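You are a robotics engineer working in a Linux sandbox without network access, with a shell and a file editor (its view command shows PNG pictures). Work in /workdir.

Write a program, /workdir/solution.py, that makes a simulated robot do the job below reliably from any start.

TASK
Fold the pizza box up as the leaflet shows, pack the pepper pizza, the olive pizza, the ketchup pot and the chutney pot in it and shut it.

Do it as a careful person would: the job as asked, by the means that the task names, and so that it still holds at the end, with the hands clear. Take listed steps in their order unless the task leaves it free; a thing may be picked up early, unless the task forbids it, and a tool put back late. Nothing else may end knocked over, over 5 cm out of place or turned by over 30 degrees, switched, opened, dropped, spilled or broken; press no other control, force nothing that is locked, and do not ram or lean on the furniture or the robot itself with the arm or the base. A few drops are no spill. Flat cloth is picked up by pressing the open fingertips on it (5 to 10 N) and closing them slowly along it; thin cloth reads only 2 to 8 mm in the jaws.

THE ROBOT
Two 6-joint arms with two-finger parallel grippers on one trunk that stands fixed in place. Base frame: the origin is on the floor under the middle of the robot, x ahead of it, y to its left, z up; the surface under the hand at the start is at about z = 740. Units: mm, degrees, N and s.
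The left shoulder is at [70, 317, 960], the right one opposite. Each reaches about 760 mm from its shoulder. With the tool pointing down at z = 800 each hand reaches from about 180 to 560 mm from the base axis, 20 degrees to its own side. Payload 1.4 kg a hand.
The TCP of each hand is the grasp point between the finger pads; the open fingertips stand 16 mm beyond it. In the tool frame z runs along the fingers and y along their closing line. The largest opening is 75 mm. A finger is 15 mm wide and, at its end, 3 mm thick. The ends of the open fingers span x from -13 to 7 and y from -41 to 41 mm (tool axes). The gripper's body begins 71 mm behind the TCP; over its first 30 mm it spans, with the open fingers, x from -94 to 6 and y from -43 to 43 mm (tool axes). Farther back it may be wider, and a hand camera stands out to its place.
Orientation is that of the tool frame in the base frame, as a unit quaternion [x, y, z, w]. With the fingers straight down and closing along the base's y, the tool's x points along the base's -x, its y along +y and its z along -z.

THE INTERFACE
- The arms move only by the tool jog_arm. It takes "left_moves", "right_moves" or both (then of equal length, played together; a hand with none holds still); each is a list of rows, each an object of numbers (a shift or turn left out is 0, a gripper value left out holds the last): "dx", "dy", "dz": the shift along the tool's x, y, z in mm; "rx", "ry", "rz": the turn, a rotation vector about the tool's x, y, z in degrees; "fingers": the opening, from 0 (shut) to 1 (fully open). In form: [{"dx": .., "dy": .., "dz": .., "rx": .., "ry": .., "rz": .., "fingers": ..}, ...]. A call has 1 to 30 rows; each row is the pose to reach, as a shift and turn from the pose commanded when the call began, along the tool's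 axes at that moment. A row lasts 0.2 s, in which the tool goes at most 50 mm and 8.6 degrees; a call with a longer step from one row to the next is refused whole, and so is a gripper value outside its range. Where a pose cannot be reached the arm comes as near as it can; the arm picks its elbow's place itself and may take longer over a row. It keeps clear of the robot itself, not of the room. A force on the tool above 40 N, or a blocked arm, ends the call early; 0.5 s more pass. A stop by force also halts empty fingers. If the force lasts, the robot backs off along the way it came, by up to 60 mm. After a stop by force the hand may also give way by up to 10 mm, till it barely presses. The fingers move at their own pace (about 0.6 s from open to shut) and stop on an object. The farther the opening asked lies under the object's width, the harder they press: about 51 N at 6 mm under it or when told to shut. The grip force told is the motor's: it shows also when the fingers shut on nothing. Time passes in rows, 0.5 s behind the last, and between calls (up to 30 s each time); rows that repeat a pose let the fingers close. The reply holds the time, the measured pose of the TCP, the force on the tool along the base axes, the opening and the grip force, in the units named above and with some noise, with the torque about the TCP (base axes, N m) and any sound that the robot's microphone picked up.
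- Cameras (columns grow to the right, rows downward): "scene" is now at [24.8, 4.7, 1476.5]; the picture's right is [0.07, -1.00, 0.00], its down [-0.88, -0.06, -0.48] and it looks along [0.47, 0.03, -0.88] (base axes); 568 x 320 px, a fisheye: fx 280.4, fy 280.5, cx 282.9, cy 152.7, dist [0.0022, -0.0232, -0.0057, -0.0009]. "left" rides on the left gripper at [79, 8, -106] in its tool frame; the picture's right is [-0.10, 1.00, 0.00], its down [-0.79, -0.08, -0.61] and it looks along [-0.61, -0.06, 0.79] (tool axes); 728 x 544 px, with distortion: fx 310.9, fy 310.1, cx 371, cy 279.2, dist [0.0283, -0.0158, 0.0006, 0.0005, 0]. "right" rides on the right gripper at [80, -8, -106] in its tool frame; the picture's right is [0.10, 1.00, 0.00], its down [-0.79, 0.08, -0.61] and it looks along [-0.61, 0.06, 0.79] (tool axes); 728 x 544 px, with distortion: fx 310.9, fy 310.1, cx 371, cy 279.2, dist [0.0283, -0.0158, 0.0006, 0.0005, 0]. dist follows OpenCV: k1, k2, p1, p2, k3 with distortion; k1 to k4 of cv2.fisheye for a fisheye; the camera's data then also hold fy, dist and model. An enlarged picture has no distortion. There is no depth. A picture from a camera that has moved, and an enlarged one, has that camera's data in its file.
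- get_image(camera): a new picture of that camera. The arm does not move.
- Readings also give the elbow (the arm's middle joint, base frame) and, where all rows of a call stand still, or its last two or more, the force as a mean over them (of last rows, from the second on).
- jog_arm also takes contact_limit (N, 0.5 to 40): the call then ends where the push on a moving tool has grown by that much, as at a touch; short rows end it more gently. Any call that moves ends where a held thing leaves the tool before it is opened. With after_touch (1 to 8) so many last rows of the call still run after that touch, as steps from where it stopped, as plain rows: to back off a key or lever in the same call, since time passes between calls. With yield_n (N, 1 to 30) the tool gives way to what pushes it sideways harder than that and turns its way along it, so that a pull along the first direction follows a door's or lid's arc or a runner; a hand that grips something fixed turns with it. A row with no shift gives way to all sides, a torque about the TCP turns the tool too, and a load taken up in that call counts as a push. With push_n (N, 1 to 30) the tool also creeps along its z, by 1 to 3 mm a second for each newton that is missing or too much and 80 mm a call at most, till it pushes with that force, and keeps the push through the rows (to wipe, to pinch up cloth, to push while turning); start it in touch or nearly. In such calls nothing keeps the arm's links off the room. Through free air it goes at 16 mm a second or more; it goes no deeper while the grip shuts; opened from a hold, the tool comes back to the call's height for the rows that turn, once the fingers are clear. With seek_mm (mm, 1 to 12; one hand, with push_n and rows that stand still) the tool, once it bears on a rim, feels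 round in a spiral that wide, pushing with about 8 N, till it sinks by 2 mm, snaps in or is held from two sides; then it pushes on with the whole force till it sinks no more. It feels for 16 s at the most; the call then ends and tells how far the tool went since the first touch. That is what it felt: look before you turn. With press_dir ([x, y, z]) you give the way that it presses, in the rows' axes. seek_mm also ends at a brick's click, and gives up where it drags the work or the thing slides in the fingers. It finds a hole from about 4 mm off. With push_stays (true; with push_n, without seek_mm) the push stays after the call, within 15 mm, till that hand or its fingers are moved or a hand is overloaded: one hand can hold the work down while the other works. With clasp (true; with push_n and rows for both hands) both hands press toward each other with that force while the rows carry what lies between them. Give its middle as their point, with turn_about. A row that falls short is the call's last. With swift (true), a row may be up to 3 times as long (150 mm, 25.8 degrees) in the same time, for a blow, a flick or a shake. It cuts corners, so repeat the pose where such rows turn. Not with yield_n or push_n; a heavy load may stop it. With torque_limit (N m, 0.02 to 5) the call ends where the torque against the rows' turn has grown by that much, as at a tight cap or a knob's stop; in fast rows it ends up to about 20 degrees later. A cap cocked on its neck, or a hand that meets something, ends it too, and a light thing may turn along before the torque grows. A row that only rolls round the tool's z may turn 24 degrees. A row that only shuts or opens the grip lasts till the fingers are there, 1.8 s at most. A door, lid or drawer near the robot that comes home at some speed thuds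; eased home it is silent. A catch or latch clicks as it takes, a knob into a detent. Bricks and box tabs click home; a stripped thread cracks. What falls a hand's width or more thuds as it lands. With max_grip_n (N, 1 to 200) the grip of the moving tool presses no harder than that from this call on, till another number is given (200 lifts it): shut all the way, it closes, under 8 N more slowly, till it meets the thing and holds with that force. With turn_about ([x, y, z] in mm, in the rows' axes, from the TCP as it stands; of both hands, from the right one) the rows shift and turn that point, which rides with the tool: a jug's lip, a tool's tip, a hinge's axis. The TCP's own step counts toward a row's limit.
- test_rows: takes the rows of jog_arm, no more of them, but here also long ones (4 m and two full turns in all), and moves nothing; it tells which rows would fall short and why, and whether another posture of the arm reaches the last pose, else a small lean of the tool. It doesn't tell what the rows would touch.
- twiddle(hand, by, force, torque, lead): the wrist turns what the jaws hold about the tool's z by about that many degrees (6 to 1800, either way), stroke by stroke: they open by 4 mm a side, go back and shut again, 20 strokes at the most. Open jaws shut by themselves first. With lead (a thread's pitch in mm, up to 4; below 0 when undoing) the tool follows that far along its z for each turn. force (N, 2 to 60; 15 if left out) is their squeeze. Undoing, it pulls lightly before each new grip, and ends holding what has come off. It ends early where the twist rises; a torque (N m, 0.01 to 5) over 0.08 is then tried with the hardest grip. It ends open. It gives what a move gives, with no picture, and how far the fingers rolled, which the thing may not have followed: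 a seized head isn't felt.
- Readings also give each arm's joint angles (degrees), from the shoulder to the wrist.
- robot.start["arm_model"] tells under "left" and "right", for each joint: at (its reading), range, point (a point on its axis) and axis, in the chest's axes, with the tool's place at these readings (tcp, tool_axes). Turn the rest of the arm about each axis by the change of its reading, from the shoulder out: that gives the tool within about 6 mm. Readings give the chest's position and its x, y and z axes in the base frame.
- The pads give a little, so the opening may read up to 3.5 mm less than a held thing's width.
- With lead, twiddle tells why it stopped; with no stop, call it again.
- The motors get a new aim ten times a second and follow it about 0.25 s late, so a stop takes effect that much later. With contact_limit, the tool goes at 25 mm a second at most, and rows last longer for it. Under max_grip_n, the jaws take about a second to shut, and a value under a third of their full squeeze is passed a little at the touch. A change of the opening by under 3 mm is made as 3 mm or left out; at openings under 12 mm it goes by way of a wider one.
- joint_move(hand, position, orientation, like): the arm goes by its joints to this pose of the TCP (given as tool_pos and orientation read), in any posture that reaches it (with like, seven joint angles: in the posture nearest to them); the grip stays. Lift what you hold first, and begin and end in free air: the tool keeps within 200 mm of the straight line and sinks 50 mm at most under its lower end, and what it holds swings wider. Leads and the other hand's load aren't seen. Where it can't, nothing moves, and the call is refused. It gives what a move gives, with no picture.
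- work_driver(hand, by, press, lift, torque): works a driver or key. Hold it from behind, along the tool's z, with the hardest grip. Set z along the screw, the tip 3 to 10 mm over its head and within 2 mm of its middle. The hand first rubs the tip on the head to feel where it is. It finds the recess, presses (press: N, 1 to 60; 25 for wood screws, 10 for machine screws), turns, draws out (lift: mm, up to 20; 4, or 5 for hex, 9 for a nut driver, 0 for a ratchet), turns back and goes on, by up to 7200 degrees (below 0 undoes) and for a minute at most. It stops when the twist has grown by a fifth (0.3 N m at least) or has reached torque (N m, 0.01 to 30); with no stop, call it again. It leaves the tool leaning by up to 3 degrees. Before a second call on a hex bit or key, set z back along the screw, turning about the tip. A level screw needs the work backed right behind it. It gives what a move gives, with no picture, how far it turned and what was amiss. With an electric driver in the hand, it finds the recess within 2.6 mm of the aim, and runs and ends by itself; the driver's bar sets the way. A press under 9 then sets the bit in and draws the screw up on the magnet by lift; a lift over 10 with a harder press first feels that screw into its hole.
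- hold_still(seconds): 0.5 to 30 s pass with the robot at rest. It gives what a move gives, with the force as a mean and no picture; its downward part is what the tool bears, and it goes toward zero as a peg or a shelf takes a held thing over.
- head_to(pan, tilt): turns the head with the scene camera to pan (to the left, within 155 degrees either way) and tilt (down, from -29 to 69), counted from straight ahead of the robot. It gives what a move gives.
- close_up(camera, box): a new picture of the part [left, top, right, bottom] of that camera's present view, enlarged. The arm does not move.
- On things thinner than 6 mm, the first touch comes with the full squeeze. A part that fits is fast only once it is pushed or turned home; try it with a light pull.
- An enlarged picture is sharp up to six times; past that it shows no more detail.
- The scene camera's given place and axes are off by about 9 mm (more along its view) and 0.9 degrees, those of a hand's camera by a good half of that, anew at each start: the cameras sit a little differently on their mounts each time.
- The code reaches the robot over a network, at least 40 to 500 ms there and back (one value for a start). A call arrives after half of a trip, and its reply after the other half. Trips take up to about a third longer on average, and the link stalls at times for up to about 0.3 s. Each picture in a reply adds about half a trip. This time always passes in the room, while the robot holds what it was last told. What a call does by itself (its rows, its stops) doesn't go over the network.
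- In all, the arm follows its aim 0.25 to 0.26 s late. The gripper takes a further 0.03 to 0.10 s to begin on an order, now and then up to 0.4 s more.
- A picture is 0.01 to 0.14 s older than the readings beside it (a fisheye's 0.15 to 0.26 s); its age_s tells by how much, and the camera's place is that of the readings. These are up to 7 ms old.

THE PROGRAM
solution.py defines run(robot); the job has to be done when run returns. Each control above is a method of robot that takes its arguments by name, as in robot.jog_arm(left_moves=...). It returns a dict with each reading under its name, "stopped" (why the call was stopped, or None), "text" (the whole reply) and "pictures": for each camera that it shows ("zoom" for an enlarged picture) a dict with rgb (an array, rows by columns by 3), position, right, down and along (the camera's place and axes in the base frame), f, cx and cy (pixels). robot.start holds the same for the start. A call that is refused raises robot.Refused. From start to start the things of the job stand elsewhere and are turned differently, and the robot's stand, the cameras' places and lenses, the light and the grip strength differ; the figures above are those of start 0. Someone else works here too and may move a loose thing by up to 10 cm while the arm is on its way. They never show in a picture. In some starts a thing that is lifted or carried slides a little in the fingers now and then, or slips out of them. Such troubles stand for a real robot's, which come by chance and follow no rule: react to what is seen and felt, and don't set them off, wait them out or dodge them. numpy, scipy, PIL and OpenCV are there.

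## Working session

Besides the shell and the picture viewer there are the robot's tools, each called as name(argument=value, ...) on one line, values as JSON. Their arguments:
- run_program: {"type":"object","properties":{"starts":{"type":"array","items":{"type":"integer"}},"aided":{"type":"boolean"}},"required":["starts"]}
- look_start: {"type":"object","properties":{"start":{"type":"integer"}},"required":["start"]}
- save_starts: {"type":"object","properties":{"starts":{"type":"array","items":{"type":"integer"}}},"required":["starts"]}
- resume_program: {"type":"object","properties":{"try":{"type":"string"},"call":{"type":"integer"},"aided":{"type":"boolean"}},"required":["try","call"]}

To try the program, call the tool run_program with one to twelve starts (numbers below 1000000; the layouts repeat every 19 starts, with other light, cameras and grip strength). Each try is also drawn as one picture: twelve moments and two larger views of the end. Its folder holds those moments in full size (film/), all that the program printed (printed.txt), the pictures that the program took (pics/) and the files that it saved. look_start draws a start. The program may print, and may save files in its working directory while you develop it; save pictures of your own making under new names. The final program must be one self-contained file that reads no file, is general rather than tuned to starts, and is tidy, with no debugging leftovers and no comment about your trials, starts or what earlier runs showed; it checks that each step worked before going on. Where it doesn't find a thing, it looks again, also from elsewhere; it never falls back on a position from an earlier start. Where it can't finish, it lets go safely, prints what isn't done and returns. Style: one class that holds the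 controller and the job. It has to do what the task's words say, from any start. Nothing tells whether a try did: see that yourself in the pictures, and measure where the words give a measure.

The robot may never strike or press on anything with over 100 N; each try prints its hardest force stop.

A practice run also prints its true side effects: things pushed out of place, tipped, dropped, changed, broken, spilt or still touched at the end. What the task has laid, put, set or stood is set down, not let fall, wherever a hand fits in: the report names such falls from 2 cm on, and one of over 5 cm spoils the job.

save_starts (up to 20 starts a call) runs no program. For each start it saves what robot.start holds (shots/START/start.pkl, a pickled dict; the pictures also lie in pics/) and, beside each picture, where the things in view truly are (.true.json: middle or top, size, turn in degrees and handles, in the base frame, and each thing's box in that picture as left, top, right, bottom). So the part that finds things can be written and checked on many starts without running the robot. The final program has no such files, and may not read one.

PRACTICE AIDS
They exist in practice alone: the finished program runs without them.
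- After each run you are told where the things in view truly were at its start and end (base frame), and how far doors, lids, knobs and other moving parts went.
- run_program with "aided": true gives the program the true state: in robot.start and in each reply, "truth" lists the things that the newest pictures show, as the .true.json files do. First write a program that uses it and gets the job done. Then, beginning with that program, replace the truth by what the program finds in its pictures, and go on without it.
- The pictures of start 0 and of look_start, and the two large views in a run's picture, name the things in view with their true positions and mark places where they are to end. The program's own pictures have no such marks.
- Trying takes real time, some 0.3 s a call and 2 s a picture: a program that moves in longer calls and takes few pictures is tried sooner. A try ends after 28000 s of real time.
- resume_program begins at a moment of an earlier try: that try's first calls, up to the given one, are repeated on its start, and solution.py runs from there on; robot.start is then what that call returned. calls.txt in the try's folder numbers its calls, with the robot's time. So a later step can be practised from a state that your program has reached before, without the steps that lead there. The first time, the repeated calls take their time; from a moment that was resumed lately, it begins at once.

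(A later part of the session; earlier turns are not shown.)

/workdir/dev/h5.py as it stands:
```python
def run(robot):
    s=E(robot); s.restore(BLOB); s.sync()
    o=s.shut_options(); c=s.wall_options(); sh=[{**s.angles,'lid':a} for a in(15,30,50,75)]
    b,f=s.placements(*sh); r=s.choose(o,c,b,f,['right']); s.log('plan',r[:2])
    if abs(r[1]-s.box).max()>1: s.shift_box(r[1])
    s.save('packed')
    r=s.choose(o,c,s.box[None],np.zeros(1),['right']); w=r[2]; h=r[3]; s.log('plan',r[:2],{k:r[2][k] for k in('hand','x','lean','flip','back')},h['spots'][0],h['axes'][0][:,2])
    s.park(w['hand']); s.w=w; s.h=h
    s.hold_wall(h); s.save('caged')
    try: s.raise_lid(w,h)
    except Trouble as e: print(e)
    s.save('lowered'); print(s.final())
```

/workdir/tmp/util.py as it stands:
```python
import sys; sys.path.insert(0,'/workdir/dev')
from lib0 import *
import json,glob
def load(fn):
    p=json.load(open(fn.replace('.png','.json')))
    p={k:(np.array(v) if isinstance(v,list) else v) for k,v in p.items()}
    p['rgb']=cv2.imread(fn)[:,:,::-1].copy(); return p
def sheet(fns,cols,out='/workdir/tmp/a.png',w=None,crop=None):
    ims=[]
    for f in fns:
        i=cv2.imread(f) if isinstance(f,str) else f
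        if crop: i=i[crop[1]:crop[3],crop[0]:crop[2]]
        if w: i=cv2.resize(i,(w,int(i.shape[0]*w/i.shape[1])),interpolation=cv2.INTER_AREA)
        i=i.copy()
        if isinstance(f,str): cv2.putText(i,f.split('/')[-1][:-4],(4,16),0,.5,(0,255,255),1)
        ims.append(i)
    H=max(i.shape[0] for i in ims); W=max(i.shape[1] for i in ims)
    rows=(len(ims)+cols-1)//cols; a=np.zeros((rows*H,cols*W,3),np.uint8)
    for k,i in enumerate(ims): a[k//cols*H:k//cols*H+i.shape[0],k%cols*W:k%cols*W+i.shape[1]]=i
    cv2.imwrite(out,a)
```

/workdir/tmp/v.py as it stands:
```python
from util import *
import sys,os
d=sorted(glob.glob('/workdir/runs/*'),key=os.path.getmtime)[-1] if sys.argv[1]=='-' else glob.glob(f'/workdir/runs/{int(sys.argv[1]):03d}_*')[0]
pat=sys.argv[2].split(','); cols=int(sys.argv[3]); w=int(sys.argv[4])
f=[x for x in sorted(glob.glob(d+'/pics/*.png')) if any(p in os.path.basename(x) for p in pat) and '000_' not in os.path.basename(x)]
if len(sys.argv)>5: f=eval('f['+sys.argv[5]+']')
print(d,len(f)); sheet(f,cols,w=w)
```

```bash
cd /workdir; ls; wc -l src/* dev/base1.py dev/h5.py
```

```text
__pycache__
dev
mk.sh
pics
runs
shots
solution.py
src
start0
tmp
  155 src/a_head.py
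  324 src/b_arm.py
  163 src/c_see.py
   88 src/d_plan.py
  149 src/e_fold.py
   90 src/f_straddle.py
   80 src/g_slide.py
  165 src/h_pack.py
  104 src/i_shut.py
   44 src/x_dev.py
   59 dev/base1.py
   12 dev/h5.py
 1433 total
```

resume_program(try="050_start8", call=868, aided=true)

```text
start 8: the program ran to its end; ended at 1666 s after 75 calls; force stops 0; side effects: box front is still touched; box back is still touched; picture: runs/051_start8/film.png
truly, at the start (base frame, mm): pizza box middle [340.0, -9.0, 741.0], turned 137.0 degrees; pepper pizza middle [720.0, -13.0, 755.0], turned 178.0 degrees; pizza box inside top [338.0, -10.0, 743.0], turned 137.0 degrees; olive pizza middle [719.0, 73.0, 755.0], turned -178.0 degrees; ketchup pot middle [757.0, 181.0, 760.0], turned -180.0 degrees; chutney pot middle [681.0, 181.0, 760.0], turned -180.0 degrees; pizza box back wall middle [256.0, -98.0, 741.0], turned to -0.0 degrees (shut 90.0, open 0.0); pizza box left back ear middle [349.0, -184.0, 741.0], turned to 0.0 degrees (shut 90.0, open 0.0); pizza box left side middle [432.0, -96.0, 741.0], turned to 0.0 degrees (shut 90.0, open 0.0); pizza box lid middle [177.0, -183.0, 741.0], turned to 0.0 degrees (shut 90.0, open 0.0); pizza box left lid wing middle [259.0, -265.0, 741.0], turned to 0.0 degrees (shut 90.0, open 0.0); pizza box right front ear middle [331.0, 167.0, 741.0], turned to -0.0 degrees (shut 90.0, open 0.0); pizza box right back ear middle [164.0, -11.0, 741.0], turned to 0.0 degrees (shut 90.0, open 0.0); pizza box right side middle [247.0, 77.0, 741.0], turned to 0.0 degrees (shut 90.0, open 0.0); pizza box right lid wing middle [89.0, -106.0, 741.0], turned to 0.0 degrees (shut 90.0, open 0.0); box leaflet middle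 [530.0, -304.0, 873.0], turned -144.0 degrees
truly, at the end (base frame, mm): pizza box middle [498.0, 127.0, 741.0], turned 136.0 degrees; ketchup pot middle [425.0, 156.0, 759.0], turned 133.0 degrees; chutney pot middle [479.0, 196.0, 759.0], turned 103.0 degrees; pizza box wall top middle [562.0, 194.0, 792.0], turned to 85.5 degrees (shut 90.0, open 0.0); pizza box inner wall middle [560.0, 192.0, 767.0], turned to 93.6 degrees (shut 90.0, open 0.0); pizza box front wall middle [565.0, 197.0, 767.0], turned to 90.5 degrees (shut 90.0, open 0.0); pizza box back wall middle [432.0, 58.0, 767.0], turned to 91.3 degrees (shut 90.0, open 0.0); pizza box right front ear middle [511.0, 245.0, 767.0], turned to 90.0 degrees (shut 90.0, open 0.0); pizza box lid middle [470.0, 98.0, 865.0], turned to 34.9 degrees (shut 90.0, open 0.0); pizza box right back ear middle [386.0, 120.0, 767.0], turned to 111.5 degrees (shut 90.0, open 0.0); pizza box left lid wing middle [553.0, 42.0, 857.0], turned to 85.5 degrees (shut 90.0, open 0.0); pizza box right lid wing middle [412.0, 177.0, 857.0], turned to 91.6 degrees (shut 90.0, open 0.0); pizza box right side middle [425.0, 198.0, 767.0], turned to 89.7 degrees (shut 90.0, open 0.0); pizza box lid flap middle [520.0, 150.0, 929.0], turned to 82.3 degrees (shut 90.0, open 0.0); serving tray middle [718.0, 84.0, 747.0], turned 178.0 degrees; box leaflet middle [530.0, -304.0, 873.0], turned -144.0 degrees
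truly, parts that move: pizza box back wall turns from 90 (shut) to 0 (open) degrees: -0 at the start, -0.1 to 91.3 on the way, 91.3 at the end; pizza box left back ear turns from 90 (shut) to 0 (open) degrees: 0 at the start, 0 to 88.6 on the way, 88.6 at the end; pizza box left side turns from 90 (shut) to 0 (open) degrees: 0 at the start, 0 to 91.5 on the way, 91 at the end; pizza box lid turns from 90 (shut) to 0 (open) degrees: 0 at the start, 0 to 68.2 on the way, 34.9 at the end; pizza box left lid wing turns from 90 (shut) to 0 (open) degrees: 0 at the start, 0 to 85.5 on the way, 85.5 at the end; pizza box right front ear turns from 90 (shut) to 0 (open) degrees: -0 at the start, -0 to 90 on the way, 90 at the end; pizza box right back ear turns from 90 (shut) to 0 (open) degrees: 0 at the start, 0 to 111.5 on the way, 111.5 at the end; pizza box right side turns from 90 (shut) to 0 (open) degrees: 0 at the start, 0 to 91.5 on the way, 89.7 at the end
BW=91 LBE=89 LS=91 L=35 LW=86 RFE=90 RBE=111 RS=90 RW=92 FW=90 WT=86 LFE=90 IW=94 F=82 box[498. 127. 136.]
```

```bash
cd /workdir; tmp/l 051; cd tmp; python v.py 51 zoom 3 520 -6:; cat ../src/i_shut.py; cat ../dev/h5.py
```

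```text
868 plan ((0.9784155327853085), ([468., 76., 151]))
868 SAVED packed call 868
868 plan ((0.9784155327853085), ([468., 76., 151])) {'hand': 'right', 'x': 0, 'lean': 12, 'flip': 1, 'back': 24} [0 -93.2 95] [-0.2 0 -1]
874 wall held l [-2 -93.7 20.2] F [-1.1 0.3 3.8] w 8.6 g 58.2 box[466 73 150]
874 SAVED caged call 874
883 4 r [-1.6 326.4 9.1] F [-4.3 1.2 -3.8] w 0.0 g 41.6 WT=82 F=85 box[469 77 151]
885 16 r [-0.7 322.4 36] F [-0.5 3.5 -4.6] w 0.0 g 41.7 L=5
887 40 r [3.9 296 88.6] F [-0.2 9.6 -1.2] w 0.0 g 42.2 L=21 F=82 box[471 85 150]
889 60 r [14 219.2 151.4] F [0.4 12 15.3] w 0.0 g 42.2 L=58 WT=86 IW=95 box[476 98 149] tilt1
891 75 r [6.6 181.2 112.1] F [4.1 4.8 1.7] w 0.0 g 42.0 BW=7 L=62 box[469 80 150]
893 low r [5.1 161.7 31] F [2.8 4.8 3.9] w 0.0 g 42.3
897 crease r [0 150.7 1.8] F [2.1 6.7 6.9] w 0.0 g 42.0 L=59 box[469 79 150]
899 SAVED crease call 899
901 pushed r [-6.2 139.2 5.9] F [-4 6.5 -4.8] w 0.0 g 42.6 BW=9 L=68 FW=90 box[469 76 151]
903 wall 16 r [-6.2 137.4 20.3] F [-5.2 4.2 -5.8] w 0.0 g 41.3 BW=27 L=45 box[468 74 151]
905 wall 35 r [-7.2 130.8 33.9] F [-2.4 4.9 -5.1] w 0.0 g 41.8 BW=46 L=33 box[467 71 151]
907 wall 54 r [-7.9 119.9 42.5] F [-1.9 4 -7.1] w 0.0 g 42.1 BW=65 LBE=89 RBE=88 box[466 70 151]
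918 STOPPED stopped in row 1 (left hand): the held thing left the tool
918 KEY jog_arm stopped in row 1 (left hand) the held thing left the tool
920 slanted l [-2.9 -81.7 38.4] F [4.1 -2.9 -1] w 21.1 g 2.3 BW=59 box[467 67 153] tilt4
922 wall 90 r [-2.4 103.4 39.3] F [5 10 2.6] w 0.0 g 42.1 BW=90 RBE=90 box[466 68 152] tilt3
924 SAVED upright call 924
926 over 95 r [-0 103.1 46.1] F [0.1 4.2 -4.1] w 0.0 g 42.4 box[465 67 151] tilt4
927 STOPPED stopped in row 4 (left hand): the held thing left the tool
927 KEY jog_arm stopped in row 4 (left hand) the held thing left the tool
929 over 80 r [-0 88.3 62.9] F [-1.7 3.6 -4] w 0.0 g 41.7 L=35 box[473 78 151] tilt4
931 over 60 r [0.9 71.2 70.5] F [5.8 16.9 1.5] w 0.0 g 41.5 box[478 89 150] tilt6
935 over 30 r [12.8 56.2 65.3] F [7.5 22.9 2.8] w 0.0 g 42.0 RBE=95 box[483 105 144] tilt4
937 over -15 r [23.3 28.8 56.1] F [12.1 30.8 3.6] w 0.0 g 41.2 RBE=111 box[498 127 136] tilt1
941 over -15 r [24.2 29.2 51.9] F [9 27.6 8.1] w 0.0 g 41.8
943 SAVED lowered call 943

/workdir/runs/051_start8 6

    # ---------------------------------------------------------------- shutting

    def lid_pose(self, way, wall, lid, reach):
        """The place of the shut fingertips and the tool's axes that push the lid so far from its crease."""
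        swing = wall + lid
        back = np.interp(swing, [0, 60, 100, 130], [way['back'], 46, 46, 38])
        axes = self.tool_axes(-Y, back, way['lean'], way['flip'])
        on_face, corner = (self.on_panel('lid', (way['x'], 146.7 + s, -2), back_wall=wall, lid=lid) for s in (reach, 184))
        if swing < 62:
            return corner + (184 - reach) * self.tool_axes(-Y, back - 14)[:, 2], axes
        return on_face, axes

    def shut_options(self):
        """Ways to lift the lid by its far edge, to push the back wall upright and the lid down."""
        path = [(0, 0, 184), (5, 35, 160), (6, 72, 125), (0, 78, 3), (90, 40, 10), (90, 90, 112)]
        options = []
        for x, lean, flip, back in itertools.product((-30, 0, 30), range(-36, 37, 12), (1, -1), (44, 34, 24)):
            way = dict(x=x, lean=lean, flip=flip, back=back)
            places, axes = zip(*[self.lid_pose(way, *stage) for stage in path])
            options.append(self.option(np.array([axes[0], *axes]), [places[0] + vec(0, 15, 70), *places], 0,
                                       cost=(lean / 45) ** 2 + abs(x) / 100 + (44 - back) / 30, foot=places[0], **way))
        return options

    def wall_options(self):
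        """Ways to hold the front wall: upright, and then aslant, so that the inner finger leads the flap into the box."""
        options = []
        for x, lean, flip in itertools.product((-30, 0, 30), range(-36, 37, 12), (1, -1)):
            upright, aslant = (self.tool_axes(Y, back, lean, flip) for back in (0, 32))
            places = vec([x, -93.2, 95], [x, -93.2, 20], [x, -91.5, 40])
            options.append(self.option(np.array([upright, upright, aslant]), places, 34, cost=(lean / 45) ** 2 + abs(x) / 100, spots=places, lean=lean, flip=flip))
        return options

    def hold_wall(self, hold):
        hand, (above, place, _) = hold['hand'], hold['spots']
        self.travel(hand, self.stroke(hold, above))
        self.settle(hand, self.stroke(hold, place + 44 * Z))
        self.settle(hand, self.stroke(hold, place), 10)
        self.move({hand: [self.stroke(hold, place, opening=0)]}, rest=5, max_grip_n=60)
        self.st('wall held', hand)

    def slant_hold(self, hold):
        hand, (_, place, high) = hold['hand'], hold['spots']
        shift = (self.felt(hold) - place) * [1, 1, 0]
        self.move({hand: [self.stroke(hold, place + shift, opening=21)]}, rest=3, max_grip_n=200)
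        self.settle(hand, self.stroke(hold, high + shift, opening=21, axes=hold['axes'][2]), 6)
        self.show('slanted', hand)

    def raise_lid(self, way, hold):
        hand = way['hand']

        def push(wall, lid, reach, shift=(0, 0, 0), force=(0, 0, 0)):
            place, axes = self.lid_pose(way, wall, lid, reach)
            return self.stroke(way, place + shift, force, axes=axes)

        def go(tag, start, end, count=6, step=12, **more):
            self.move({hand: [push(*stage, **more) for stage in np.linspace(start, end, count)[1:]]}, step)
            self.show(tag, hand)

        self.travel(hand, push(0, 0, 184, (0, 15, 70)))
        self.settle(hand, push(0, 0, 184, (0, 14, 14)))
        self.move({hand: [push(0, 0, 184, (0, 14, 2)), push(0, 0, 184, (0, 2, 3)), push(0, 0, 184, (0, 2, 3), (0, -5, 0))]}, 5)
        go('4', (0, 0, 181), (1, 3, 181), 3, 5, force=(0, -4, 1))
        go('16', (1, 3, 181), (4, 12, 170), 5, 8, force=(0, -2, 1))
        go('40', (4, 12, 170), (5, 35, 160))
        go('60', (5, 35, 160), (6, 54, 145))
        go('75', (6, 56, 145), (5, 70, 110))
        go('low', (5, 70, 110), (0, 72, 30), 4)
        self.settle(hand, push(0, 78, 3, (0, 9, 5)), 8)
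        self.move({hand: [push(0, 78, 3, (0, 7, -3)), push(0, 78, 3, (0, -1, -3))]}, 4)
        self.show('crease', hand)
        self.snap((0, 90, 60), 70)
        self.save('crease')
        self.push_wall(way, hold)

    def push_wall(self, way, hold):
        hand = way['hand']
        shift = (self.felt(way) - self.lid_pose(way, 0, 78, 2)[0]) * [0, 1, 0]
        held = self.felt(hold)

        def push(wall, inward, lift):
            c, s = cos_sin(wall)
            place = vec(way['x'], 96.6 + 53.5 * c + 1.5 * s, 1.5 + (53.5 - 4 * s) * s)
            return self.stroke(way, place + shift, vec(0, -inward * c - lift * s, lift * c - inward * s), axes=self.lid_pose(way, wall, 40, 0)[1])

        def brace(force):
            return self.stroke(hold, held, force * Y, 0, self.tool_axes(Y, -force / 3, hold['lean'], hold['flip']))

        self.move({hand: [push(0, force, 0) for force in (4, 8, 11)], hold['hand']: [brace(force) for force in (4, 8, 11)]}, 5)
        self.show('pushed', hand)
        for part in np.array_split(np.linspace(0, 54, 18), 3):
            self.move({hand: [push(wall, 11 - wall / 14, min(2 + wall / 3, 6)) for wall in part]}, 5)
            self.show(f'wall {part[-1]:.0f}', hand)
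        self.snap((0, 90, 60), 70)
        self.slant_hold(hold)
        self.move({hand: [push(wall, 7 - (wall - 54) / 9, 4) for wall in np.linspace(57, 90, 10)]}, 5)
        self.show('wall 90', hand)
        self.snap((0, 30, 60), 70)
        self.save('upright')
        axes = self.lid_pose(way, 90, 40, 0)[1]
        for y, z in ((95, 62), (80, 75), (60, 78), (30, 78), (-15, 75), (-15, 66)):
            self.move({hand: [self.stroke(way, vec(way['x'], y, z) + shift, (0, -2, -1), axes=axes)]}, 5)
            self.show(f'over {y}', hand)
            if y in (60, -15): self.snap((0, 0, 60), 62)
def run(robot):
    s=E(robot); s.restore(BLOB); s.sync()
    o=s.shut_options(); c=s.wall_options(); sh=[{**s.angles,'lid':a} for a in(15,30,50,75)]
    b,f=s.placements(*sh); r=s.choose(o,c,b,f,['right']); s.log('plan',r[:2])
    if abs(r[1]-s.box).max()>1: s.shift_box(r[1])
    s.save('packed')
    r=s.choose(o,c,s.box[None],np.zeros(1),['right']); w=r[2]; h=r[3]; s.log('plan',r[:2],{k:r[2][k] for k in('hand','x','lean','flip','back')},h['spots'][0],h['axes'][0][:,2])
    s.park(w['hand']); s.w=w; s.h=h
    s.hold_wall(h); s.save('caged')
    try: s.raise_lid(w,h)
    except Trouble as e: print(e)
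    s.save('lowered'); print(s.final())
```

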